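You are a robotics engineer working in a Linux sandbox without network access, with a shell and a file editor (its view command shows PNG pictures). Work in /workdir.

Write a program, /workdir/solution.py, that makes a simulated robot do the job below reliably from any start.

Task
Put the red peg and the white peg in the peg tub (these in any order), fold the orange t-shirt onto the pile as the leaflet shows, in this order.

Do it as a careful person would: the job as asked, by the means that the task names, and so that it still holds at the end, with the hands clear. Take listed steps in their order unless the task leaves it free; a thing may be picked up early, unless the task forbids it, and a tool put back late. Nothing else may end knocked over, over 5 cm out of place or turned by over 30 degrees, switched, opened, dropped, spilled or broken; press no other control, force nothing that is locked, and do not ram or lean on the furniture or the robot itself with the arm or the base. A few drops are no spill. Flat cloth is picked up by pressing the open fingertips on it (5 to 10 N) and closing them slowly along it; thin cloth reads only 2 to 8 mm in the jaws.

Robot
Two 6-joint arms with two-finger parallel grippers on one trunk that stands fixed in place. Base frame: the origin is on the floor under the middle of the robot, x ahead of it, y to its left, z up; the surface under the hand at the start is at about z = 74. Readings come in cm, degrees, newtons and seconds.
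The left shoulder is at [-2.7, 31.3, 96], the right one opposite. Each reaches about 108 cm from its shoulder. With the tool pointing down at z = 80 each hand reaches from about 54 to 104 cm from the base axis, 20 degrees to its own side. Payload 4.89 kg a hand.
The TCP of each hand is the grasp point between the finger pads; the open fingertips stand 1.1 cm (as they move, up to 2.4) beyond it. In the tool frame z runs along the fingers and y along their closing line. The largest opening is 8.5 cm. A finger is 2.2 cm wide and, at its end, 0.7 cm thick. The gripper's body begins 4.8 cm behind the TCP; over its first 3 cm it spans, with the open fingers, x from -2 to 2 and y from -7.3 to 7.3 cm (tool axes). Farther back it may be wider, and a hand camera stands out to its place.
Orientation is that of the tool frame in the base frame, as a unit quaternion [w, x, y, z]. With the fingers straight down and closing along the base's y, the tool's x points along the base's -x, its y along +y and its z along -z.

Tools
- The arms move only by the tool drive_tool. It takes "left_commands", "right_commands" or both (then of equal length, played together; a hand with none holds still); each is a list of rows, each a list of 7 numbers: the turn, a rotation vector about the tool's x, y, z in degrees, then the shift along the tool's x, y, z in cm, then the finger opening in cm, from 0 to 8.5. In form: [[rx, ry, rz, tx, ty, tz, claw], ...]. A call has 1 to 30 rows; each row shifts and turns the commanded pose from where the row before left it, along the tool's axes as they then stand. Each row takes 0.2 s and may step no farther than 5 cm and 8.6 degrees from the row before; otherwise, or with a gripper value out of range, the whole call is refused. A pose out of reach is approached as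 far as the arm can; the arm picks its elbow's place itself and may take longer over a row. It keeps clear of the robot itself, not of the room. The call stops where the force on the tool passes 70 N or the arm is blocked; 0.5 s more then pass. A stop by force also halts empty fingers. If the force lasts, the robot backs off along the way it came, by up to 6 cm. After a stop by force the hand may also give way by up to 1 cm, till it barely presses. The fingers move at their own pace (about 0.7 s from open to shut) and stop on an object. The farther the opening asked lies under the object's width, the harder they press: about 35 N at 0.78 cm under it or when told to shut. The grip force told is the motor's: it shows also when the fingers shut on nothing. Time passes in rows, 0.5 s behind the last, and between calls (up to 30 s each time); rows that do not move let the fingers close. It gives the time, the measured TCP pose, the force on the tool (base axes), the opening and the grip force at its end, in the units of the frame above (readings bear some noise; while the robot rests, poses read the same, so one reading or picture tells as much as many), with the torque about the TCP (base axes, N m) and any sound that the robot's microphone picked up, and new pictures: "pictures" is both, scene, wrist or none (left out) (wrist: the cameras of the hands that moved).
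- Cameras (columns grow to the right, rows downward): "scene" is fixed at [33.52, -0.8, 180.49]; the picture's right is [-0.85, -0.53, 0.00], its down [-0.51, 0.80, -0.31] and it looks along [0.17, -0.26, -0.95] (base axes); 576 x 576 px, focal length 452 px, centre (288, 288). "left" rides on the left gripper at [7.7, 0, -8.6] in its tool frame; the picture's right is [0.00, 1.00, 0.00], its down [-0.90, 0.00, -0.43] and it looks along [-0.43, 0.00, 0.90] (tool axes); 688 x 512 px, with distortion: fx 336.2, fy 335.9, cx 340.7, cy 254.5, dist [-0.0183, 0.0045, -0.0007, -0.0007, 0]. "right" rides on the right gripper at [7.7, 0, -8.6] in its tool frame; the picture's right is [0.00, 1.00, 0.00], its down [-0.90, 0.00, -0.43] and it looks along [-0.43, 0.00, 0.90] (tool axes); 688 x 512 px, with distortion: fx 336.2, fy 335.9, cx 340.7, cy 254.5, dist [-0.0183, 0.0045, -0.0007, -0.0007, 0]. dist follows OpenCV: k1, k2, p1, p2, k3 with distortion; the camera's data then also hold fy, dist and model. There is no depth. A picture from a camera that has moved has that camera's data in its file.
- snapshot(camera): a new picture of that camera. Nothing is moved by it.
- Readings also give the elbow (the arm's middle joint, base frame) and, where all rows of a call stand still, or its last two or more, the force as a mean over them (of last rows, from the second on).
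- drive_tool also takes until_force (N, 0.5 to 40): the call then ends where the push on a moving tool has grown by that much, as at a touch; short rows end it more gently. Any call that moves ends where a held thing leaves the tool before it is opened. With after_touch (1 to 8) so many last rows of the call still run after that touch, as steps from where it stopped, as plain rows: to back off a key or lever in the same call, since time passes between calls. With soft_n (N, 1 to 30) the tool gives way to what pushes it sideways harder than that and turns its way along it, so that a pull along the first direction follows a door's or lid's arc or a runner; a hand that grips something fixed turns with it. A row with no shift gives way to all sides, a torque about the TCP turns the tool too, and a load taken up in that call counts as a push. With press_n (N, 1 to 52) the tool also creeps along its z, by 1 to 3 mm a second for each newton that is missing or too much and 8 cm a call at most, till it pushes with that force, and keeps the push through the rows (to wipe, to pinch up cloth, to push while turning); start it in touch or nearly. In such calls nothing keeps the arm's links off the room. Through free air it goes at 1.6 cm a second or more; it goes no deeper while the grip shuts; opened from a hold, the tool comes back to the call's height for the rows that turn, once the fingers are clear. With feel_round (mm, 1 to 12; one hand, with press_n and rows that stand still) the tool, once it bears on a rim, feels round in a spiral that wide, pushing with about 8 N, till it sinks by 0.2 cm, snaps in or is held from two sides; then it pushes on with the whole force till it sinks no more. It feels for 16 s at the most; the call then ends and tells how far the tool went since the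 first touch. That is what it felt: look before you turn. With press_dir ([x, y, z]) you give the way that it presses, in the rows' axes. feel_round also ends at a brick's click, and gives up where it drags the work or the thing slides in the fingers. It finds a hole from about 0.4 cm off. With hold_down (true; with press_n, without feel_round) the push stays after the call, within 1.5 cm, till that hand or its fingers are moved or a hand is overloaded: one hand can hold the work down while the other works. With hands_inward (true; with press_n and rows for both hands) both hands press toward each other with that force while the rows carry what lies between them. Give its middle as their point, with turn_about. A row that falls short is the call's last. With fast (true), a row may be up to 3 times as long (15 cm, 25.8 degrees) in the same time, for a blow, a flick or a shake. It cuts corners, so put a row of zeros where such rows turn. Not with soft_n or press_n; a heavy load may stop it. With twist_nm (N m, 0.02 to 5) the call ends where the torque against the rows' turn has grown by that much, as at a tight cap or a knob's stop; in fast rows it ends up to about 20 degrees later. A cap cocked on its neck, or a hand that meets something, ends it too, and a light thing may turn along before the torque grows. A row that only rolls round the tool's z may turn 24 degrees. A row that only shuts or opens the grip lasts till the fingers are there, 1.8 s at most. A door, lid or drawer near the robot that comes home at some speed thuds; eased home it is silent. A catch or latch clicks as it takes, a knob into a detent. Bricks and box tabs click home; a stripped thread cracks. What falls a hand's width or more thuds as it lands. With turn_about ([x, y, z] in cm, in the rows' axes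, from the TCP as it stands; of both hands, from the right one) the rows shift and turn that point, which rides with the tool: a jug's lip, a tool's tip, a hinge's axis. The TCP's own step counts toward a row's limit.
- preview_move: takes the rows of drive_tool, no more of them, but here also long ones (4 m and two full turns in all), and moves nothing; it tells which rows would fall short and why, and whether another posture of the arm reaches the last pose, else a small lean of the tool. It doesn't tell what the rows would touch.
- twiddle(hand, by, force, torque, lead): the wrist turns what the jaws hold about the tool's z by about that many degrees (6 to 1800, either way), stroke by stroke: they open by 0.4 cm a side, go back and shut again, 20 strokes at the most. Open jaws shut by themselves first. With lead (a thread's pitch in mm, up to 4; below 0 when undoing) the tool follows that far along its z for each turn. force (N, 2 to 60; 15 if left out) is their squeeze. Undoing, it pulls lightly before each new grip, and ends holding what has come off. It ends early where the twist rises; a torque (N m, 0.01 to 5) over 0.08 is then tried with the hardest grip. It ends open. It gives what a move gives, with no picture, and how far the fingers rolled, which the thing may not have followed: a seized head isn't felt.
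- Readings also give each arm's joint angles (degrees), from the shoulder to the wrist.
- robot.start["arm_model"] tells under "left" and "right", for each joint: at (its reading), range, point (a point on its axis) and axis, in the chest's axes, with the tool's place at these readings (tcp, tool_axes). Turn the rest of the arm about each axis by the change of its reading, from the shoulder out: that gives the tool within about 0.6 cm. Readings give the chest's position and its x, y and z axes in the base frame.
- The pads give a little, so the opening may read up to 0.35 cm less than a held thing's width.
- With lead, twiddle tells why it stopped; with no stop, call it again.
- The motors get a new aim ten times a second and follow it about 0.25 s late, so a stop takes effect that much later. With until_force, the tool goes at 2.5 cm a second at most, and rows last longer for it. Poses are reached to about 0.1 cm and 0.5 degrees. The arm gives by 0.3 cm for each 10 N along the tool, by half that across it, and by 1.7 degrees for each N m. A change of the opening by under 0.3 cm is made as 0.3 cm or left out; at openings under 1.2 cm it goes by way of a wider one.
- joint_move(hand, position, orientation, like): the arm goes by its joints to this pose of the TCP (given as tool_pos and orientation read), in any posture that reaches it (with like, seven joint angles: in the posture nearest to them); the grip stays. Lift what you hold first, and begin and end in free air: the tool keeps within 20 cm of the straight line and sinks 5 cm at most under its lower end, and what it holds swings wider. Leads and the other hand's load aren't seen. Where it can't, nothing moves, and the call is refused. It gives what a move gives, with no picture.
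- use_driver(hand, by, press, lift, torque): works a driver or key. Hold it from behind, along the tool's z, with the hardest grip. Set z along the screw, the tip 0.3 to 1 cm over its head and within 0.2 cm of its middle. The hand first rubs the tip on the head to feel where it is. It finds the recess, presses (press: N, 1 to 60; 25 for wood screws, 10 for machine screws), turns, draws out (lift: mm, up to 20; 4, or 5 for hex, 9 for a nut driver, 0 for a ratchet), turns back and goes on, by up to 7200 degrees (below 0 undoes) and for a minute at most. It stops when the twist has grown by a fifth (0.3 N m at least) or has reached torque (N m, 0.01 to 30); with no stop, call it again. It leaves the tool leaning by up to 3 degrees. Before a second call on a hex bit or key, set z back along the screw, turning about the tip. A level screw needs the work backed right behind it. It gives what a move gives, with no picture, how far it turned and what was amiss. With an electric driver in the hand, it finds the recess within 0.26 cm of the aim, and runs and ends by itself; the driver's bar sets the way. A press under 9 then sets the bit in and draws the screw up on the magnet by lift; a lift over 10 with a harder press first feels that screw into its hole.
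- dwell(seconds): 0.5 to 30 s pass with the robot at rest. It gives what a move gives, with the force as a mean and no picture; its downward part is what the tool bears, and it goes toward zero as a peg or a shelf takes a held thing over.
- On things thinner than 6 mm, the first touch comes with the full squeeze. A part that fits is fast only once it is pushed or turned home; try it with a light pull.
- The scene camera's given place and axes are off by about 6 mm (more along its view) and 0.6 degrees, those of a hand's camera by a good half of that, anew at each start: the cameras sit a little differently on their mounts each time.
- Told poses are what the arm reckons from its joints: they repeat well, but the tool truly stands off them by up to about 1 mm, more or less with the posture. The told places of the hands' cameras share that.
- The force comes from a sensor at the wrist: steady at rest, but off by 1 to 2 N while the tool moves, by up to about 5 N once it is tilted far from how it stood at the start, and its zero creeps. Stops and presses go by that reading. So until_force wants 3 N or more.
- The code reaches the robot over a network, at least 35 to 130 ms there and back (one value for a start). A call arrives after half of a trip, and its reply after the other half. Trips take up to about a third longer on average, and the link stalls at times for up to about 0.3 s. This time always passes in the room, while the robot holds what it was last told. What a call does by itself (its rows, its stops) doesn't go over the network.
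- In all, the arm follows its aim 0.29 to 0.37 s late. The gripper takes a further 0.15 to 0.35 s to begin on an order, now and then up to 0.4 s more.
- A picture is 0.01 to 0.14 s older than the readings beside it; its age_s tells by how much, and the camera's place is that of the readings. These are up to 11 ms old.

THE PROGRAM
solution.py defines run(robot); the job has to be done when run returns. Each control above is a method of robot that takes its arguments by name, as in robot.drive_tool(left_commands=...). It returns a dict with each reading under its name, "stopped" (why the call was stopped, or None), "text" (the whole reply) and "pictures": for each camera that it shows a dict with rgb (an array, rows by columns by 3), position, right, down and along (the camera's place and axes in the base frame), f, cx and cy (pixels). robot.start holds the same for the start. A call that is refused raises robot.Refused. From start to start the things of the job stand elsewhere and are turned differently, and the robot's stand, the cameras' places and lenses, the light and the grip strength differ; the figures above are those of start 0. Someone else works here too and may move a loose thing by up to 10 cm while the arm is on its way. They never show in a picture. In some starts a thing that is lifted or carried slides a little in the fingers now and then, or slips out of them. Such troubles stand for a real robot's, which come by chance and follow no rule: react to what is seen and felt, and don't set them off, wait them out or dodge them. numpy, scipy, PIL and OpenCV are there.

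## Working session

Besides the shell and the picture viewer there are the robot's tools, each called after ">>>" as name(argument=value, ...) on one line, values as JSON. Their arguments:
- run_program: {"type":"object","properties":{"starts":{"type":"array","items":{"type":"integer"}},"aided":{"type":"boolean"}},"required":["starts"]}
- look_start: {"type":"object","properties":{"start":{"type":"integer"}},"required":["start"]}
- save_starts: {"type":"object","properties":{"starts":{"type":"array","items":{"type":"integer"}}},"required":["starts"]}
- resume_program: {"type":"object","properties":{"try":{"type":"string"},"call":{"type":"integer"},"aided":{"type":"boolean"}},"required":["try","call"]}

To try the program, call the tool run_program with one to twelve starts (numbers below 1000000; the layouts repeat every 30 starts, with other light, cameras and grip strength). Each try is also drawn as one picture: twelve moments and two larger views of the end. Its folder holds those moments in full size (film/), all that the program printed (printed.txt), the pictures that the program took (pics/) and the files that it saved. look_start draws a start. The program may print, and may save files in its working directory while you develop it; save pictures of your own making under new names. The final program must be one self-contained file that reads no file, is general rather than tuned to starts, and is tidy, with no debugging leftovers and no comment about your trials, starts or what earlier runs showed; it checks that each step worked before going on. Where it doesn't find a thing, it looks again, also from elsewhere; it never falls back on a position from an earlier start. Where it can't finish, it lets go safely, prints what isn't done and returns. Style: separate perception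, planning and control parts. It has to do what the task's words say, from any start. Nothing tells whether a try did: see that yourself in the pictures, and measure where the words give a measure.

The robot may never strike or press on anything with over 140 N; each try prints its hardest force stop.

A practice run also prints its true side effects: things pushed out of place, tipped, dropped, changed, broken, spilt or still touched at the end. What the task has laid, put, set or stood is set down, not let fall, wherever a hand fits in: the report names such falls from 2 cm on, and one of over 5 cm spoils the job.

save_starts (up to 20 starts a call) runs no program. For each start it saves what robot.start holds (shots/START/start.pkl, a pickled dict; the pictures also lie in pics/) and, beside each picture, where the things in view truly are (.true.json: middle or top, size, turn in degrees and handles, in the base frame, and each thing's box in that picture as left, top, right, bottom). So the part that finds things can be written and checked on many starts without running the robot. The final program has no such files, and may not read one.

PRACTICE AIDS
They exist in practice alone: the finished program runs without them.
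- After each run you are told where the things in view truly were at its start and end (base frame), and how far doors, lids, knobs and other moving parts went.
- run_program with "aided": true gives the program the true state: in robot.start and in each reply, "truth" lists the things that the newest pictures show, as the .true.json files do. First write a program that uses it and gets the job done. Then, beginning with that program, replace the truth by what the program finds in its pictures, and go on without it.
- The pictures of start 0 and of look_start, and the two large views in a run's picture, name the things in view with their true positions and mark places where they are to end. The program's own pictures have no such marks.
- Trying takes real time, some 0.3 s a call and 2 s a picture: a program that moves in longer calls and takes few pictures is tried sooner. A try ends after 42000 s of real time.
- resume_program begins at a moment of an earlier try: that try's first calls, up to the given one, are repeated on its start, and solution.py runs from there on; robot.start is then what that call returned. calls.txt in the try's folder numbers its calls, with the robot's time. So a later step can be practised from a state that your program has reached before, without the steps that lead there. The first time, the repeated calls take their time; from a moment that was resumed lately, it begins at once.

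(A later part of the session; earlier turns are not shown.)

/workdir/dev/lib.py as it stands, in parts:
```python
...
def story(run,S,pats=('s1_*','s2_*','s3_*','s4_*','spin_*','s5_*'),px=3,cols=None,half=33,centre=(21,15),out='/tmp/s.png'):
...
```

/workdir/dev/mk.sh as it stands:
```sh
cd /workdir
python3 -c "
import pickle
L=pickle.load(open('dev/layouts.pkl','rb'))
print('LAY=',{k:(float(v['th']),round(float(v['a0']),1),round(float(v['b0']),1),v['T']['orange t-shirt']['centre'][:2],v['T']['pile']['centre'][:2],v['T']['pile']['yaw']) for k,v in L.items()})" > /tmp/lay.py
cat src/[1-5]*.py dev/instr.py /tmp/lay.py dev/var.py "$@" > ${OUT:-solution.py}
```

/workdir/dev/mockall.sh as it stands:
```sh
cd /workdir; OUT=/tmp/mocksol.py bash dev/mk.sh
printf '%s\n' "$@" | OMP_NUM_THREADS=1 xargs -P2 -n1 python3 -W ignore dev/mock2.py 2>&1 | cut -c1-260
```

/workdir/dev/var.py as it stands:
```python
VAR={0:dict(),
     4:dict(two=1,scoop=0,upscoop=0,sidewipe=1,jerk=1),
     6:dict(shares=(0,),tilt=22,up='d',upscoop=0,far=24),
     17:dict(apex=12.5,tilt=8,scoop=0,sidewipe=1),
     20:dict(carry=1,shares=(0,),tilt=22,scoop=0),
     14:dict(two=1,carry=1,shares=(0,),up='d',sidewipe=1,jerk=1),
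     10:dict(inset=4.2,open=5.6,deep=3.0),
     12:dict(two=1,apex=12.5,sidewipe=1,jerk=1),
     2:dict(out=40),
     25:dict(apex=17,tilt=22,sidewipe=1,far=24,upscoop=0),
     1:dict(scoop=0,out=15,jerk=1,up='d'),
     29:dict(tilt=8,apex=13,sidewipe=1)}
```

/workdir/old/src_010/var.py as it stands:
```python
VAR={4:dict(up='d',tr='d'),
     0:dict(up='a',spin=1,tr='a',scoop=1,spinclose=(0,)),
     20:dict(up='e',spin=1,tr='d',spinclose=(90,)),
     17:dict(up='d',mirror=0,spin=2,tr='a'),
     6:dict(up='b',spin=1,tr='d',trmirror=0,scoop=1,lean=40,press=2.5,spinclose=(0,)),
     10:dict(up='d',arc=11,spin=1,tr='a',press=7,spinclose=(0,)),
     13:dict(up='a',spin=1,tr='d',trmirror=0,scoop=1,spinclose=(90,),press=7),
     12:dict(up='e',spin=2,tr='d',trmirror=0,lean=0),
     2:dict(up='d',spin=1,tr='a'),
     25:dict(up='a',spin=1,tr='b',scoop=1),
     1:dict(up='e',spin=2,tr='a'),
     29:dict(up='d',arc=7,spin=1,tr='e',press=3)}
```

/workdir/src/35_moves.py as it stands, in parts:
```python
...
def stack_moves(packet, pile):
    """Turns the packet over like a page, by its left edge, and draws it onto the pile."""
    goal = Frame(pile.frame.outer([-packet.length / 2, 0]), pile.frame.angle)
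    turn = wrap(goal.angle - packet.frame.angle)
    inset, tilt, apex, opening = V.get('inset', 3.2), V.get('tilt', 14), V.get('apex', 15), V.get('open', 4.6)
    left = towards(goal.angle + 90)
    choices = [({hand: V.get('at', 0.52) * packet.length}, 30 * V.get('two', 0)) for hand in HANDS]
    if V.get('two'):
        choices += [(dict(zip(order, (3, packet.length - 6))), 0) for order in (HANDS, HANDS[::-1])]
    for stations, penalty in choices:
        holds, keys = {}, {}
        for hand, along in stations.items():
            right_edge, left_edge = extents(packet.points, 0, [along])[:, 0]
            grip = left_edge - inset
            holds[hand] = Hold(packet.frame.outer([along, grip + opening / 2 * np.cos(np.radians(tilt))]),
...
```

```bash
cd /workdir; sed -i "s/30 \* V.get('two', 0)/150 * V.get('two', 0)/" src/35_moves.py; bash dev/mockall.sh 4 14 12; grep -h "plan s5" /tmp/mock/{4,14,12}/log.txt; grep -h -A6 "plan s5" /tmp/mock/{4,14,12}/log.txt | cut -c1-230
```

```text
4 t 203 cpu 20 peg:0.4 peg:5.3 s1:0.5 s2:0.3 s3:3.5 s3:5.4 s4:3.3 s5:166.9/150
14 t 211 cpu 29 peg:0.3 peg:1.7 s1:0.5 s2:13.5 s3:7.2 s3:7.4 s4:40.7/32.9 s5:174.2/150(8.3s)
12 t 201 cpu 44 peg:1.7 peg:0.7 s1:3.8 s2:32.6(8.7s) s3:4.6 s3:11.4 s4:4.9 s5:177.9/150(17.2s)
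   plan s5 2.5 cost 166.9 pen 150 {'r': [15.6, 34.1, 89.7]} 1.3s
   plan s5 2.5 cost 174.2 pen 150 {'l': [33.6, 34.4, 90.0]} 8.3s
   plan s5 2.5 cost 177.9 pen 150 {'l': [14.3, 34.3, 89.8]} 17.2s
   plan s5 2.5 cost 166.9 pen 150 {'r': [15.6, 34.1, 89.7]} 1.3s
  t=185.0 real=19 n=24   l:[12.6, 97.4, 38.0, 40.5, -0.0, 0.0] w=8.5 F=[0.0, 0.0, 0.0] r:[15.6, 34.1, 7.3, -0.3, -0.1, -14.0] w=4.6 F=[0.0, 0.0, 0.0]
  t=186.0 real=19 n=2   r:[15.6, 34.1, 1.3, -0.3, -0.1, -14.0] w=4.6 F=[0.0, 0.0, 0.0]
  t=188.4 real=19 n=9 {'press_n': 7}  r:[15.6, 34.1, 0.8, -0.3, -0.1, -14.0] w=0.4 F=[0.0, 0.0, 0.0]
  t=193.6 real=19 n=23   r:[15.5, -16.3, 6.1, 4.2, -2.0, 27.9] w=0.4 F=[0.0, 0.0, 0.0]
  t=194.6 real=19 n=2   r:[15.5, -16.3, 6.1, 4.2, -2.0, 27.9] w=2.5 F=[0.0, 0.0, 0.0]
  t=195.8 real=19 n=3   r:[15.8, -20.2, 6.1, 4.2, -2.0, 27.9] w=2.5 F=[0.0, 0.0, 0.0]
--
   plan s5 2.5 cost 174.2 pen 150 {'l': [33.6, 34.4, 90.0]} 8.3s
  t=189.0 real=28 n=7   l:[33.6, 34.4, 7.3, 6.7, 13.5, -12.4] w=4.6 F=[0.0, 0.0, 0.0] r:[6.1, -73.2, 38.0, -40.0, 0.0, -0.0] w=8.5 F=[0.0, 0.0, 0.0]
  t=190.0 real=28 n=2   l:[33.6, 34.4, 1.3, 6.7, 13.5, -12.4] w=4.6 F=[0.0, 0.0, 0.0]
  t=192.4 real=28 n=9 {'press_n': 7}  l:[33.6, 32.1, 0.8, 6.7, 13.5, -12.4] w=0.4 F=[0.0, 0.0, 0.0]
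  t=198.0 real=28 n=25   l:[17.3, -16.2, 6.1, -0.7, 12.3, 27.7] w=0.4 F=[0.0, 0.0, 0.0]
  t=199.0 real=28 n=2   l:[17.3, -16.2, 6.1, -0.7, 12.3, 27.7] w=2.5 F=[0.0, 0.0, 0.0]
  t=200.2 real=28 n=3   l:[17.7, -20.2, 6.1, -0.7, 12.3, 27.7] w=2.5 F=[0.0, 0.0, 0.0]
--
   plan s5 2.5 cost 177.9 pen 150 {'l': [14.3, 34.3, 89.8]} 17.2s
  t=179.2 real=42 n=7   l:[14.3, 34.3, 7.3, 9.8, 14.2, -11.5] w=4.6 F=[0.0, 0.0, 0.0] r:[-5.4, -72.1, 38.0, -39.5, 0.0, 0.0] w=8.5 F=[0.0, 0.0, 0.0]
  t=180.2 real=42 n=2   l:[14.3, 34.3, 1.3, 9.8, 14.2, -11.5] w=4.6 F=[0.0, 0.0, 0.0]
  t=182.6 real=42 n=9 {'press_n': 7}  l:[14.3, 32.0, 0.8, 9.8, 14.2, -11.5] w=0.4 F=[0.0, 0.0, 0.0]
  t=187.8 real=42 n=23   l:[14.3, -16.1, 6.1, -4.9, 22.3, 25.8] w=0.4 F=[0.0, 0.0, 0.0]
  t=188.8 real=42 n=2   l:[14.3, -16.1, 6.1, -4.9, 22.3, 25.8] w=2.5 F=[0.0, 0.0, 0.0]
  t=190.0 real=42 n=3   l:[14.7, -20.1, 6.1, -4.9, 26.3, 25.4] w=2.5 F=[0.0, 0.0, 0.0]
```

```bash
cd /workdir; sed -i "s/4:dict(two=1,/4:dict(two=1,out=5,/; s/12:dict(two=1,/12:dict(two=1,out=5,/" dev/var.py; cat dev/var.py; bash dev/mockall.sh 4 14 12; grep -h -A6 "plan s5" /tmp/mock/{4,14,12}/log.txt | cut -c1-230
```

```text
VAR={0:dict(),
     4:dict(two=1,out=5,scoop=0,upscoop=0,sidewipe=1,jerk=1),
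     6:dict(shares=(0,),tilt=22,up='d',upscoop=0,far=24),
     17:dict(apex=12.5,tilt=8,scoop=0,sidewipe=1),
     20:dict(carry=1,shares=(0,),tilt=22,scoop=0),
     14:dict(two=1,out=5,carry=1,shares=(0,),up='d',sidewipe=1,jerk=1),
     10:dict(inset=4.2,open=5.6,deep=3.0),
     12:dict(two=1,out=5,apex=12.5,sidewipe=1,jerk=1),
     2:dict(out=40),
     25:dict(apex=17,tilt=22,sidewipe=1,far=24,upscoop=0),
     1:dict(scoop=0,out=15,jerk=1,up='d'),
     29:dict(tilt=8,apex=13,sidewipe=1)}
14 t 218 cpu 26 peg:0.3 peg:1.7 s1:0.5 s2:13.5 s3:7.2 s3:7.4 s4:40.7/32.9 s5:25.7
  layout 4 stacking the shirt t 197.0 gap [2.3 4.  1. ] [(np.float64(81.8), 65), (np.float64(47.3), 20)]
4 t 209 cpu 38 peg:0.4 peg:5.3 s1:0.5 s2:0.3 s3:3.5 s3:5.4 s4:3.3 s5:21.3(16.9s)
  layout 12 stacking the shirt t 196.6 gap [3.6 7.  4. ] [(np.float64(81.3), 44), (np.float64(31.0), 2)]
12 t 209 cpu 46 peg:1.7 peg:0.7 s1:3.8 s2:32.6(10.3s) s3:4.6 s3:11.4 s4:4.9 s5:27.6(17.5s)
   plan s5 2.5 cost 21.3 pen 0 {'l': [6.9, 34.3, 89.7], 'r': [20.3, 34.1, 89.7]} 16.9s
  t=185.4 real=37 n=26   l:[6.9, 34.3, 7.3, 3.1, 12.7, -13.3] w=4.6 F=[0.0, 0.0, 0.0] r:[20.3, 34.1, 7.3, -0.3, -16.1, -13.9] w=4.6 F=[0.0, 0.0, 0.0]
  t=186.4 real=37 n=2   l:[6.9, 34.3, 1.3, 3.1, 12.7, -13.3] w=4.6 F=[0.0, 0.0, 0.0] r:[20.3, 34.1, 1.3, -0.3, -16.1, -13.9] w=4.6 F=[0.0, 0.0, 0.0]
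  t=188.8 real=37 n=9 {'press_n': 7}  l:[6.9, 34.3, 0.8, 3.1, 12.7, -13.3] w=0.4 F=[0.0, 0.0, 0.0] r:[20.3, 34.1, 0.8, -0.3, -16.1, -13.9] w=0.4 F=[0.0, 0.0, 0.0]
  t=193.8 real=37 n=22   l:[6.8, -17.0, 6.1, 0.8, 11.9, 5.2] w=0.4 F=[0.0, 0.0, 0.0] r:[20.2, -15.9, 6.1, 4.2, -16.3, 3.8] w=0.4 F=[0.0, 0.0, 0.0]
  t=194.8 real=37 n=2   l:[6.8, -17.0, 6.1, 0.8, 11.9, 5.2] w=2.5 F=[0.0, 0.0, 0.0] r:[20.2, -15.9, 6.1, 4.2, -16.3, 3.8] w=2.5 F=[0.0, 0.0, 0.0]
  t=196.0 real=37 n=3   l:[7.1, -21.0, 6.1, 0.8, 15.9, 5.2] w=2.5 F=[0.0, 0.0, 0.0] r:[20.5, -19.9, 6.1, 4.2, -16.3, 3.8] w=2.5 F=[0.0, 0.0, 0.0]
--
   plan s5 2.5 cost 25.7 pen 0 {'r': [25.0, 34.4, 90.0], 'l': [38.4, 34.4, 90.0]} 3.4s
  t=193.6 real=25 n=30   l:[38.4, 34.4, 15.8, -2.0, -1.3, -4.7] w=4.6 F=[0.0, 0.0, 0.0] r:[25.0, 34.4, 15.8, 6.7, 30.4, 1.0] w=4.6 F=[0.0, 0.0, 0.0]
  t=194.6 real=25 n=2   l:[38.4, 34.4, 7.3, 0.0, -4.0, -14.0] w=4.6 F=[0.0, 0.0, 0.0] r:[25.0, 34.4, 7.3, 10.0, 33.9, -8.0] w=4.6 F=[0.0, 0.0, 0.0]
  t=195.6 real=25 n=2   r:[25.0, 34.4, 1.3, 10.0, 33.9, -8.0] w=4.6 F=[0.0, 0.0, 0.0] l:[38.4, 34.4, 1.3, 0.0, -4.0, -14.0] w=4.6 F=[0.0, 0.0, 0.0]
  t=198.0 real=25 n=9 {'press_n': 7}  r:[25.0, 32.1, 0.8, 10.0, 33.9, -8.0] w=0.4 F=[0.0, 0.0, 0.0] l:[38.4, 32.1, 0.8, 0.0, -4.0, -14.0] w=0.4 F=[0.0, 0.0, 0.0]
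  t=203.6 real=25 n=25   r:[8.7, -17.1, 6.1, -4.0, 24.3, 3.2] w=0.4 F=[0.0, 0.0, 0.0] l:[22.1, -15.7, 6.1, 6.0, -4.5, 4.6] w=0.4 F=[0.0, 0.0, 0.0]
  t=204.6 real=25 n=2   r:[8.7, -17.1, 6.1, -4.0, 24.3, 3.2] w=2.5 F=[0.0, 0.0, 0.0] l:[22.1, -15.7, 6.1, 6.0, -4.5, 4.6] w=2.5 F=[0.0, 0.0, 0.0]
--
   plan s5 2.5 cost 27.6 pen 0 {'r': [5.6, 34.5, 89.8], 'l': [19.0, 34.3, 89.8]} 17.5s
  t=183.8 real=45 n=30   l:[19.0, 34.3, 20.0, -3.5, -7.0, -8.5] w=4.6 F=[0.0, 0.0, 0.0] r:[5.6, 34.5, 20.0, -4.1, 21.9, -1.8] w=4.6 F=[0.0, 0.0, 0.0]
  t=185.0 real=45 n=3   l:[19.0, 34.3, 7.3, -0.2, -0.0, -14.0] w=4.6 F=[0.0, 0.0, 0.0] r:[5.6, 34.5, 7.3, -0.2, 28.0, -14.1] w=4.6 F=[0.0, 0.0, 0.0]
  t=186.0 real=45 n=2   r:[5.6, 34.5, 1.3, -0.2, 28.0, -14.1] w=4.6 F=[0.0, 0.0, 0.0] l:[19.0, 34.3, 1.3, -0.2, -0.0, -14.0] w=4.6 F=[0.0, 0.0, 0.0]
  t=188.4 real=45 n=9 {'press_n': 7}  r:[5.6, 32.2, 0.8, -0.2, 28.0, -14.1] w=0.4 F=[0.0, 0.0, 0.0] l:[19.0, 32.0, 0.8, -0.2, -0.0, -14.0] w=0.4 F=[0.0, 0.0, 0.0]
  t=193.4 real=45 n=22   r:[5.7, -17.1, 6.1, 5.1, 31.4, 7.8] w=0.4 F=[0.0, 0.0, 0.0] l:[19.1, -15.7, 6.1, 5.1, 7.5, 5.7] w=0.4 F=[0.0, 0.0, 0.0]
  t=194.4 real=45 n=2   r:[5.7, -17.1, 6.1, 5.1, 31.4, 7.8] w=2.5 F=[0.0, 0.0, 0.0] l:[19.1, -15.7, 6.1, 5.1, 7.5, 5.7] w=2.5 F=[0.0, 0.0, 0.0]
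```

```bash
cd /workdir; bash dev/mk.sh; python3 -c "import ast;ast.parse(open('solution.py').read())"; cp -r src old/src_011; cp dev/var.py old/src_011/
```

```text
(no output)
```

>>> run_program(starts=[120,124,126,137,140,134,130,132,122,145,121,149], aided=true)

```text
start 120: the program ran to its end; ended at 241 s after 154 calls; force stops 0; side effects: none; picture: runs/012_start120/film.png
truly, at the start (base frame, cm): red peg middle [37.1, -48.9, 79.0], turned -74.0 degrees; peg tub top [67.7, -43.5, 74.4], turned -98.0 degrees; white peg middle [43.8, -51.4, 79.0], turned -94.0 degrees; orange t-shirt middle [37.2, -8.6, 77.2], its own corners (two of the hem, then the upper outer ends) [[45.1, -8.5, 74.1], [37.8, -9.0, 74.1], [32.6, 1.4, 74.1], [42.4, -16.5, 74.1]], the middle of its top edge [28.9, -6.0, 74.5], 20% lying open; folded blue t-shirt middle [40.2, -50.7, 77.1], turned -85.0 degrees; folded blue t-shirt middle [41.4, -49.9, 75.0], turned -87.0 degrees; peg tub middle [67.7, -43.5, 76.5], turned -98.0 degrees
truly, at the end (base frame, cm): red peg middle [66.0, -43.2, 75.2], turned -99.0 degrees; peg tub top [67.7, -43.5, 74.4], turned -98.0 degrees; white peg middle [69.4, -43.8, 75.2], turned -96.0 degrees; orange t-shirt middle [49.1, -11.4, 74.8], its own corners (two of the hem, then the upper outer ends) [[28.3, -27.1, 74.5], [27.1, 3.7, 74.5], [61.1, 9.9, 74.2], [57.6, -29.2, 75.0]], the middle of its top edge [60.2, -11.2, 74.2], 84% lying open

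start 124: the program ran to its end; ended at 312 s after 200 calls; force stops 0; side effects: none; picture: runs/012_start124/film.png
truly, at the start (base frame, cm): red peg middle [43.8, -30.1, 79.0], turned -75.0 degrees; peg tub top [70.0, -30.9, 74.4], turned -98.0 degrees; white peg middle [50.4, -32.7, 79.0], turned -95.0 degrees; orange t-shirt middle [44.2, 0.8, 77.2], its own corners (two of the hem, then the upper outer ends) [[52.1, 1.3, 74.1], [44.9, 0.4, 74.1], [39.2, 10.6, 74.1], [49.8, -6.9, 74.1]], the middle of its top edge [35.8, 3.0, 74.5], 20% lying open; folded blue t-shirt middle [46.9, -31.9, 77.1], turned -86.0 degrees; folded blue t-shirt middle [48.1, -31.2, 75.0], turned -89.0 degrees; peg tub middle [70.0, -30.9, 76.5], turned -98.0 degrees
truly, at the end (base frame, cm): red peg middle [68.7, -30.7, 75.2], turned -102.0 degrees; peg tub top [70.0, -30.9, 74.4], turned -98.0 degrees; white peg middle [72.3, -31.1, 75.2], turned -102.0 degrees; orange t-shirt middle [46.3, -30.7, 79.4], its own corners (two of the hem, then the upper outer ends) [[56.1, -25.6, 79.1], [57.3, -36.8, 79.2], [48.1, -24.9, 79.8], [47.7, -31.2, 80.0]], the middle of its top edge [57.0, -30.6, 78.3], 29% lying open

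start 126: the program ran to its end; ended at 317 s after 204 calls; force stops 0; side effects: none; picture: runs/012_start126/film.png
truly, at the start (base frame, cm): red peg middle [38.3, -30.2, 79.0], turned -78.0 degrees; peg tub top [67.5, -28.7, 74.4], turned -97.0 degrees; white peg middle [44.8, -33.2, 79.0], turned -98.0 degrees; orange t-shirt middle [41.5, 5.4, 77.2], its own corners (two of the hem, then the upper outer ends) [[49.4, 4.8, 74.1], [42.1, 5.0, 74.1], [37.9, 15.8, 74.1], [45.9, -2.9, 74.1]], the middle of its top edge [33.5, 8.8, 74.5], 20% lying open; folded blue t-shirt middle [41.3, -32.1, 77.1], turned -89.0 degrees; peg tub middle [67.5, -28.7, 76.5], turned -97.0 degrees; folded blue t-shirt middle [42.3, -31.7, 75.0], turned -91.0 degrees; leaflet middle [90.2, 7.8, 87.3], turned -95.0 degrees
truly, at the end (base frame, cm): red peg middle [66.2, -28.2, 75.2], turned -96.0 degrees; peg tub top [67.5, -28.7, 74.4], turned -97.0 degrees; white peg middle [69.5, -28.9, 75.2], turned -100.0 degrees; orange t-shirt middle [40.9, -29.4, 79.3], its own corners (two of the hem, then the upper outer ends) [[53.4, -21.1, 77.2], [50.1, -35.0, 78.5], [42.7, -26.7, 79.3], [43.2, -29.8, 80.3]], the middle of its top edge [50.1, -29.0, 78.3], 27% lying open

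start 137: the program ran to its end; ended at 270 s after 142 calls; force stops 0; side effects: none; picture: runs/012_start137/film.png
truly, at the start (base frame, cm): red peg middle [37.5, 0.1, 79.0], turned -76.0 degrees; peg tub top [65.6, 4.5, 74.4], turned -93.0 degrees; white peg middle [44.1, -2.7, 79.0], turned -96.0 degrees; orange t-shirt middle [41.5, 38.5, 77.2], its own corners (two of the hem, then the upper outer ends) [[49.0, 35.6, 74.1], [42.0, 37.9, 74.1], [41.1, 49.5, 74.1], [43.4, 29.2, 74.1]], the middle of its top edge [34.8, 44.0, 74.5], 20% lying open; peg tub middle [65.6, 4.5, 76.5], turned -93.0 degrees; folded blue t-shirt middle [40.5, -1.8, 77.1], turned -87.0 degrees; folded blue t-shirt middle [41.7, -1.2, 75.0], turned -90.0 degrees; leaflet middle [92.4, 38.0, 87.3], turned -74.0 degrees
truly, at the end (base frame, cm): red peg middle [64.3, 4.1, 75.2], turned -87.0 degrees; peg tub top [65.6, 4.5, 74.4], turned -93.0 degrees; white peg middle [67.9, 3.9, 75.2], turned -94.0 degrees; orange t-shirt middle [47.1, 33.7, 74.5], its own corners (two of the hem, then the upper outer ends) [[29.0, 20.4, 75.0], [26.6, 50.6, 74.2], [60.0, 55.7, 74.6], [54.4, 13.0, 74.6]], the middle of its top edge [66.1, 31.1, 74.2], 90% lying open

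start 140: the program ran to its end; ended at 341 s after 185 calls; force stops 0; side effects: none; picture: runs/012_start140/film.png
truly, at the start (base frame, cm): red peg middle [37.6, -63.2, 79.0], turned -71.0 degrees; peg tub top [67.8, -68.1, 74.4], turned -65.0 degrees; white peg middle [44.4, -65.4, 79.0], turned -91.0 degrees; orange t-shirt middle [39.2, -33.9, 77.2], its own corners (two of the hem, then the upper outer ends) [[46.9, -36.0, 74.1], [39.7, -34.4, 74.1], [37.8, -23.0, 74.1], [41.9, -42.9, 74.1]], the middle of its top edge [32.0, -29.0, 74.5], 20% lying open; folded blue t-shirt middle [40.8, -64.8, 77.1], turned -82.0 degrees
truly, at the end (base frame, cm): red peg middle [66.1, -68.6, 75.2], turned -65.0 degrees; peg tub top [67.8, -68.1, 74.4], turned -65.0 degrees; white peg middle [69.3, -67.2, 75.2], turned -65.0 degrees; orange t-shirt middle [41.0, -60.0, 78.1], its own corners (two of the hem, then the upper outer ends) [[47.7, -44.4, 74.3], [48.9, -49.5, 75.4], [42.4, -65.8, 79.4], [43.3, -44.6, 76.8]], the middle of its top edge [49.5, -68.8, 78.3], 36% lying open; folded blue t-shirt middle [40.8, -64.8, 77.1], turned -82.0 degrees; folded blue t-shirt middle [41.9, -63.8, 75.0], turned -85.0 degrees

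start 134: the program ran to its end; ended at 313 s after 200 calls; force stops 0; side effects: none; picture: runs/012_start134/film.png
truly, at the start (base frame, cm): red peg middle [52.8, -10.4, 79.0], turned -73.0 degrees; peg tub top [81.4, -9.5, 74.4], turned -118.0 degrees; white peg middle [59.5, -12.8, 79.0], turned -93.0 degrees; orange t-shirt middle [57.0, 19.2, 77.2], its own corners (two of the hem, then the upper outer ends) [[64.5, 16.7, 74.1], [57.5, 18.7, 74.1], [56.0, 30.2, 74.1], [59.2, 10.1, 74.1]], the middle of its top edge [50.0, 24.5, 74.5], 20% lying open; folded blue t-shirt middle [55.9, -12.1, 77.1], turned -84.0 degrees; folded blue t-shirt middle [57.1, -11.2, 75.0], turned -86.0 degrees; peg tub middle [81.4, -9.5, 76.5], turned -118.0 degrees
truly, at the end (base frame, cm): red peg middle [80.3, -9.0, 75.2], turned -120.0 degrees; peg tub top [81.4, -9.5, 74.4], turned -118.0 degrees; white peg middle [83.3, -10.2, 75.2], turned -118.0 degrees; orange t-shirt middle [55.1, -11.4, 78.9], its own corners (two of the hem, then the upper outer ends) [[64.1, -0.5, 74.2], [67.4, -15.0, 79.7], [56.3, -6.7, 78.6], [53.3, -2.9, 78.6]], the middle of its top edge [65.8, -12.9, 79.2], 31% lying open

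start 130: the program ran to its end; ended at 334 s after 209 calls; force stops 0; side effects: none; picture: runs/012_start130/film.png
truly, at the start (base frame, cm): red peg middle [71.5, -15.4, 79.0], turned -76.0 degrees; peg tub top [98.2, -13.7, 74.4], turned -115.0 degrees; white peg middle [78.1, -18.2, 79.0], turned -96.0 degrees; orange t-shirt middle [73.8, 21.7, 77.2], its own corners (two of the hem, then the upper outer ends) [[81.8, 21.4, 74.1], [74.5, 21.3, 74.1], [69.8, 31.9, 74.1], [78.6, 13.5, 74.1]], the middle of its top edge [65.7, 24.7, 74.5], 21% lying open; folded blue t-shirt middle [74.6, -17.3, 77.1], turned -87.0 degrees; folded blue t-shirt middle [75.7, -16.7, 75.0], turned -89.0 degrees
truly, at the end (base frame, cm): red peg middle [96.5, -12.7, 75.2], turned -114.0 degrees; peg tub top [98.2, -13.7, 74.4], turned -115.0 degrees; white peg middle [99.4, -14.4, 75.2], turned -112.0 degrees; orange t-shirt middle [71.3, -15.1, 78.9], its own corners (two of the hem, then the upper outer ends) [[80.4, -8.2, 76.8], [81.2, -17.0, 78.9], [72.4, -13.9, 79.2], [69.2, -10.4, 78.1]], the middle of its top edge [80.9, -12.0, 78.7], 26% lying open
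truly, parts that move: white pizza box right lid wing turns from 90 (shut) to 0 (open) degrees: 0 at the start, 0 to 0 on the way, 0 at the end; white pizza box lid flap turns from 90 (shut) to 0 (open) degrees: 0 at the start, 0 to 0 on the way, 0 at the end; white pizza box lid turns from 90 (shut) to 0 (open) degrees: 0 at the start, 0 to 0 on the way, 0 at the end; white pizza box left lid wing turns from 90 (shut) to 0 (open) degrees: 0 at the start, 0 to 0 on the way, 0 at the end

start 132: the program ran to its end; ended at 336 s after 211 calls; force stops 0; side effects: none; picture: runs/012_start132/film.png
truly, at the start (base frame, cm): red peg middle [62.0, -11.5, 79.0], turned -74.0 degrees; peg tub top [91.4, -10.7, 74.4], turned -110.0 degrees; white peg middle [68.7, -14.1, 79.0], turned -94.0 degrees; orange t-shirt middle [64.0, 28.0, 77.2], its own corners (two of the hem, then the upper outer ends) [[71.8, 29.0, 74.1], [64.7, 27.7, 74.1], [58.4, 37.6, 74.1], [69.9, 20.7, 74.1]], the middle of its top edge [55.4, 29.8, 74.5], 21% lying open; folded blue t-shirt middle [65.1, -13.3, 77.1], turned -85.0 degrees; folded blue t-shirt middle [66.3, -12.5, 75.0], turned -88.0 degrees
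truly, at the end (base frame, cm): red peg middle [90.0, -10.0, 75.2], turned -108.0 degrees; peg tub top [91.4, -10.7, 74.4], turned -110.0 degrees; white peg middle [93.3, -11.2, 75.2], turned -110.0 degrees; orange t-shirt middle [63.4, -12.7, 79.4], its own corners (two of the hem, then the upper outer ends) [[73.0, -8.7, 79.1], [74.0, -16.6, 78.7], [65.4, -8.8, 79.0], [64.6, -8.8, 80.1]], the middle of its top edge [73.8, -8.6, 79.3], 30% lying open
truly, parts that move: white pizza box lid flap turns from 90 (shut) to 0 (open) degrees: 0 at the start, 0 to 0 on the way, 0 at the end

start 122: the program ran to its end; ended at 237 s after 147 calls; force stops 0; side effects: none; picture: runs/012_start122/film.png
truly, at the start (base frame, cm): red peg middle [70.5, 2.4, 79.0], turned -118.0 degrees; peg tub top [91.7, -17.8, 74.4], turned -156.0 degrees; white peg middle [73.5, -4.1, 79.0], turned -138.0 degrees; orange t-shirt middle [87.7, 21.4, 77.2], its own corners (two of the hem, then the upper outer ends) [[93.6, 16.1, 74.1], [87.9, 20.7, 74.1], [91.3, 31.9, 74.1], [86.1, 12.1, 74.1]], the middle of its top edge [83.5, 29.0, 74.5], 21% lying open; folded blue t-shirt middle [71.5, -1.0, 77.1], turned -129.0 degrees; folded blue t-shirt middle [73.0, -1.2, 75.0], turned -132.0 degrees; peg tub middle [91.7, -17.8, 76.5], turned -156.0 degrees
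truly, at the end (base frame, cm): red peg middle [91.2, -16.4, 75.2], turned -157.0 degrees; peg tub top [91.7, -17.8, 74.4], turned -156.0 degrees; white peg middle [92.9, -19.3, 75.2], turned -156.0 degrees; orange t-shirt middle [96.5, 23.2, 74.0], its own corners (two of the hem, then the upper outer ends) [[76.1, 25.5, 66.6], [95.0, 47.6, 69.1], [118.6, 30.7, 74.1], [87.2, 2.1, 75.2]], the middle of its top edge [108.4, 8.2, 74.3], 79% lying open

start 145: the program ran to its end; ended at 362 s after 232 calls; force stops 0; side effects: none; picture: runs/012_start145/film.png
truly, at the start (base frame, cm): red peg middle [66.6, -8.9, 79.0], turned -122.0 degrees; peg tub top [87.7, -26.3, 74.4], turned -163.0 degrees; white peg middle [69.2, -15.5, 79.0], turned -142.0 degrees; orange t-shirt middle [100.9, 19.8, 77.2], its own corners (two of the hem, then the upper outer ends) [[107.5, 15.3, 74.1], [101.3, 19.1, 74.1], [103.1, 30.6, 74.1], [100.6, 10.3, 74.1]], the middle of its top edge [95.7, 26.7, 74.5], 21% lying open; folded blue t-shirt middle [67.4, -12.3, 77.1], turned -133.0 degrees; folded blue t-shirt middle [68.5, -12.7, 75.0], turned -135.0 degrees; peg tub middle [87.7, -26.3, 76.5], turned -163.0 degrees
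truly, at the end (base frame, cm): red peg middle [87.2, -25.0, 75.2], turned -162.0 degrees; peg tub top [87.7, -26.3, 74.4], turned -163.0 degrees; white peg middle [88.3, -28.2, 75.2], turned -162.0 degrees; orange t-shirt middle [71.2, -8.6, 77.8], its own corners (two of the hem, then the upper outer ends) [[58.9, 4.9, 70.4], [69.0, 1.5, 79.3], [72.9, -12.3, 78.5], [82.4, -14.2, 74.2]], the middle of its top edge [81.9, -11.5, 78.1], 33% lying open

start 121: the program ran to its end; ended at 347 s after 228 calls; force stops 0; side effects: none; picture: runs/012_start121/film.png
truly, at the start (base frame, cm): red peg middle [58.4, -1.0, 79.0], turned -124.0 degrees; peg tub top [81.5, -21.1, 74.4], turned -149.0 degrees; white peg middle [60.7, -7.8, 79.0], turned -144.0 degrees; orange t-shirt middle [88.8, 22.1, 77.2], its own corners (two of the hem, then the upper outer ends) [[95.5, 17.9, 74.1], [89.2, 21.4, 74.1], [90.5, 33.0, 74.1], [88.8, 12.7, 74.1]], the middle of its top edge [83.3, 28.9, 74.5], 21% lying open; folded blue t-shirt middle [59.0, -4.6, 77.1], turned -135.0 degrees; folded blue t-shirt middle [60.0, -5.0, 75.0], turned -137.0 degrees
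truly, at the end (base frame, cm): red peg middle [82.1, -19.2, 75.2], turned -151.0 degrees; peg tub top [82.6, -20.5, 74.4], turned -150.0 degrees; white peg middle [83.8, -22.1, 75.2], turned -151.0 degrees; orange t-shirt middle [61.3, -3.3, 79.3], its own corners (two of the hem, then the upper outer ends) [[74.0, -7.1, 77.1], [61.9, -15.2, 79.8], [61.9, -0.1, 78.8], [63.4, -2.7, 79.1]], the middle of its top edge [68.2, -10.6, 78.8], 29% lying open

start 149: the program ran to its end; ended at 360 s after 229 calls; force stops 0; side effects: none; picture: runs/012_start149/film.png
truly, at the start (base frame, cm): red peg middle [54.6, -6.6, 79.0], turned -120.0 degrees; peg tub top [74.9, -28.0, 74.4], turned -128.0 degrees; white peg middle [57.4, -13.2, 79.0], turned -140.0 degrees; orange t-shirt middle [86.0, 20.7, 77.2], its own corners (two of the hem, then the upper outer ends) [[90.7, 14.3, 74.1], [86.1, 19.9, 74.1], [91.7, 30.2, 74.1], [82.5, 11.9, 74.1]], the middle of its top edge [83.4, 29.0, 74.5], 21% lying open; folded blue t-shirt middle [55.5, -10.1, 77.1], turned -131.0 degrees; folded blue t-shirt middle [56.8, -10.5, 75.0], turned -134.0 degrees; peg tub middle [74.9, -28.0, 76.5], turned -128.0 degrees
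truly, at the end (base frame, cm): red peg middle [73.7, -26.4, 75.2], turned -125.0 degrees; peg tub top [74.9, -28.0, 74.4], turned -128.0 degrees; white peg middle [76.4, -28.6, 75.2], turned -132.0 degrees; orange t-shirt middle [56.0, -7.8, 79.5], its own corners (two of the hem, then the upper outer ends) [[66.0, -11.0, 79.4], [52.2, -18.1, 79.2], [55.2, -7.6, 78.7], [58.5, -9.2, 79.5]], the middle of its top edge [65.2, -13.9, 78.3], 30% lying open
```

```bash
cd /workdir; ls runs | sed 's/_start.*//' | uniq -c; for s in 120 124 126 137 140 134 130 132 122 145 121 149; do echo "== $s"; grep -v "^ \|^MEAS\|^PILE\|^PEG\|^END" runs/012_start$s/log.txt | cut -c1-200; grep "real=" runs/012_start$s/log.txt | tail -1 | cut -c1-24; done
```

```text
      1 003
      4 004
     12 005
      3 006
      3 007
     12 008
     12 009
     12 010
     12 012
== 120
LAYOUT 0 {} frame 0.0 arms [[-19.4, 82.9], [-19.4, -1.1]]
stowing the pegs: the peg is not between the fingers
Not done: fold the shirt onto the pile (laying the shirt flat did not work).
  t=241.0 real=5550 n=15
== 124
LAYOUT 4 {'two': 1, 'out': 5, 'scoop': 0, 'upscoop': 0, 'sidewipe': 1, 'jerk': 1} frame 0.0 arms [[-25.3, 62.2], [-25.3, -21.8]]
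  t=312.2 real=7124 n=12
== 126
LAYOUT 6 {'shares': (0,), 'tilt': 22, 'up': 'd', 'upscoop': 0, 'far': 24} frame 0.0 arms [[-19.8, 65.5], [-19.8, -18.5]]
stowing the pegs: the peg is not between the fingers
  t=317.4 real=6825 n=12
== 137
LAYOUT 17 {'apex': 12.5, 'tilt': 8, 'scoop': 0, 'sidewipe': 1} frame 0.0 arms [[-19.8, 30.6], [-19.8, -53.4]]
Not done: fold the shirt onto the pile (laying the shirt flat did not work).
  t=269.7 real=5863 n=12
== 140
LAYOUT 20 {'carry': 1, 'shares': (0,), 'tilt': 22, 'scoop': 0} frame 0.0 arms [[-19.6, 95.2], [-19.6, 11.2]]
folding a side in: it is out of reach
folding a side in: it is out of reach
folding a side in: it is out of reach
TROUBLE going on after folding a side in
  t=341.0 real=6059 n=3 
== 134
LAYOUT 14 {'two': 1, 'out': 5, 'carry': 1, 'shares': (0,), 'up': 'd', 'sidewipe': 1, 'jerk': 1} frame 0.0 arms [[-34.2, 42.4], [-34.2, -41.6]]
  t=313.4 real=6840 n=15
== 130
LAYOUT 10 {'inset': 4.2, 'open': 5.6, 'deep': 3.0} frame -0.5 arms [[-55.1, 47.0], [-54.4, -37.0]]
stowing the pegs: the peg is not between the fingers
  t=334.3 real=7283 n=15
== 132
LAYOUT 12 {'two': 1, 'out': 5, 'apex': 12.5, 'sidewipe': 1, 'jerk': 1} frame 0.0 arms [[-44.6, 44.8], [-44.6, -39.2]]
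stowing the pegs: the peg is not between the fingers
  t=335.7 real=7289 n=15
== 122
LAYOUT 2 {'out': 40} frame -45.0 arms [[-55.9, -26.5], [3.5, -85.8]]
stowing the pegs: the peg is not between the fingers
laying the shirt flat: the fingers did not get the cloth
laying the shirt flat: the fingers did not get the cloth
Not done: fold the shirt onto the pile (laying the shirt flat did not work).
  t=237.2 real=3178 n=15
== 145
LAYOUT 25 {'apex': 17, 'tilt': 22, 'sidewipe': 1, 'far': 24, 'upscoop': 0} frame -45.0 arms [[-65.6, -16.9], [-6.2, -76.3]]
folding the hem up: the fingers did not get the cloth
folding the hem up: the fingers did not get the cloth
TROUBLE going on after folding the hem up
  t=362.3 real=7287 n=15
== 121
LAYOUT 1 {'scoop': 0, 'out': 15, 'jerk': 1, 'up': 'd'} frame -45.5 arms [[-56.1, -15.1], [3.8, -74.0]]
TROUBLE going on after folding a side in
  t=346.7 real=7273 n=18
== 149
LAYOUT 29 {'tilt': 8, 'apex': 13, 'sidewipe': 1} frame -45.0 arms [[-56.0, -8.7], [3.4, -68.1]]
  t=360.4 real=7367 n=15
```

```bash
cd /workdir; cat > /tmp/a.py <<'E'
from lib import *
story(12,[120,124,126,137,140,134],px=3,cols=8)
story(12,[130,132,122,145,121,149],px=3,cols=9,out='/tmp/s2.png')
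E
dev/py /tmp/a.py
```

```text
(no output)
```

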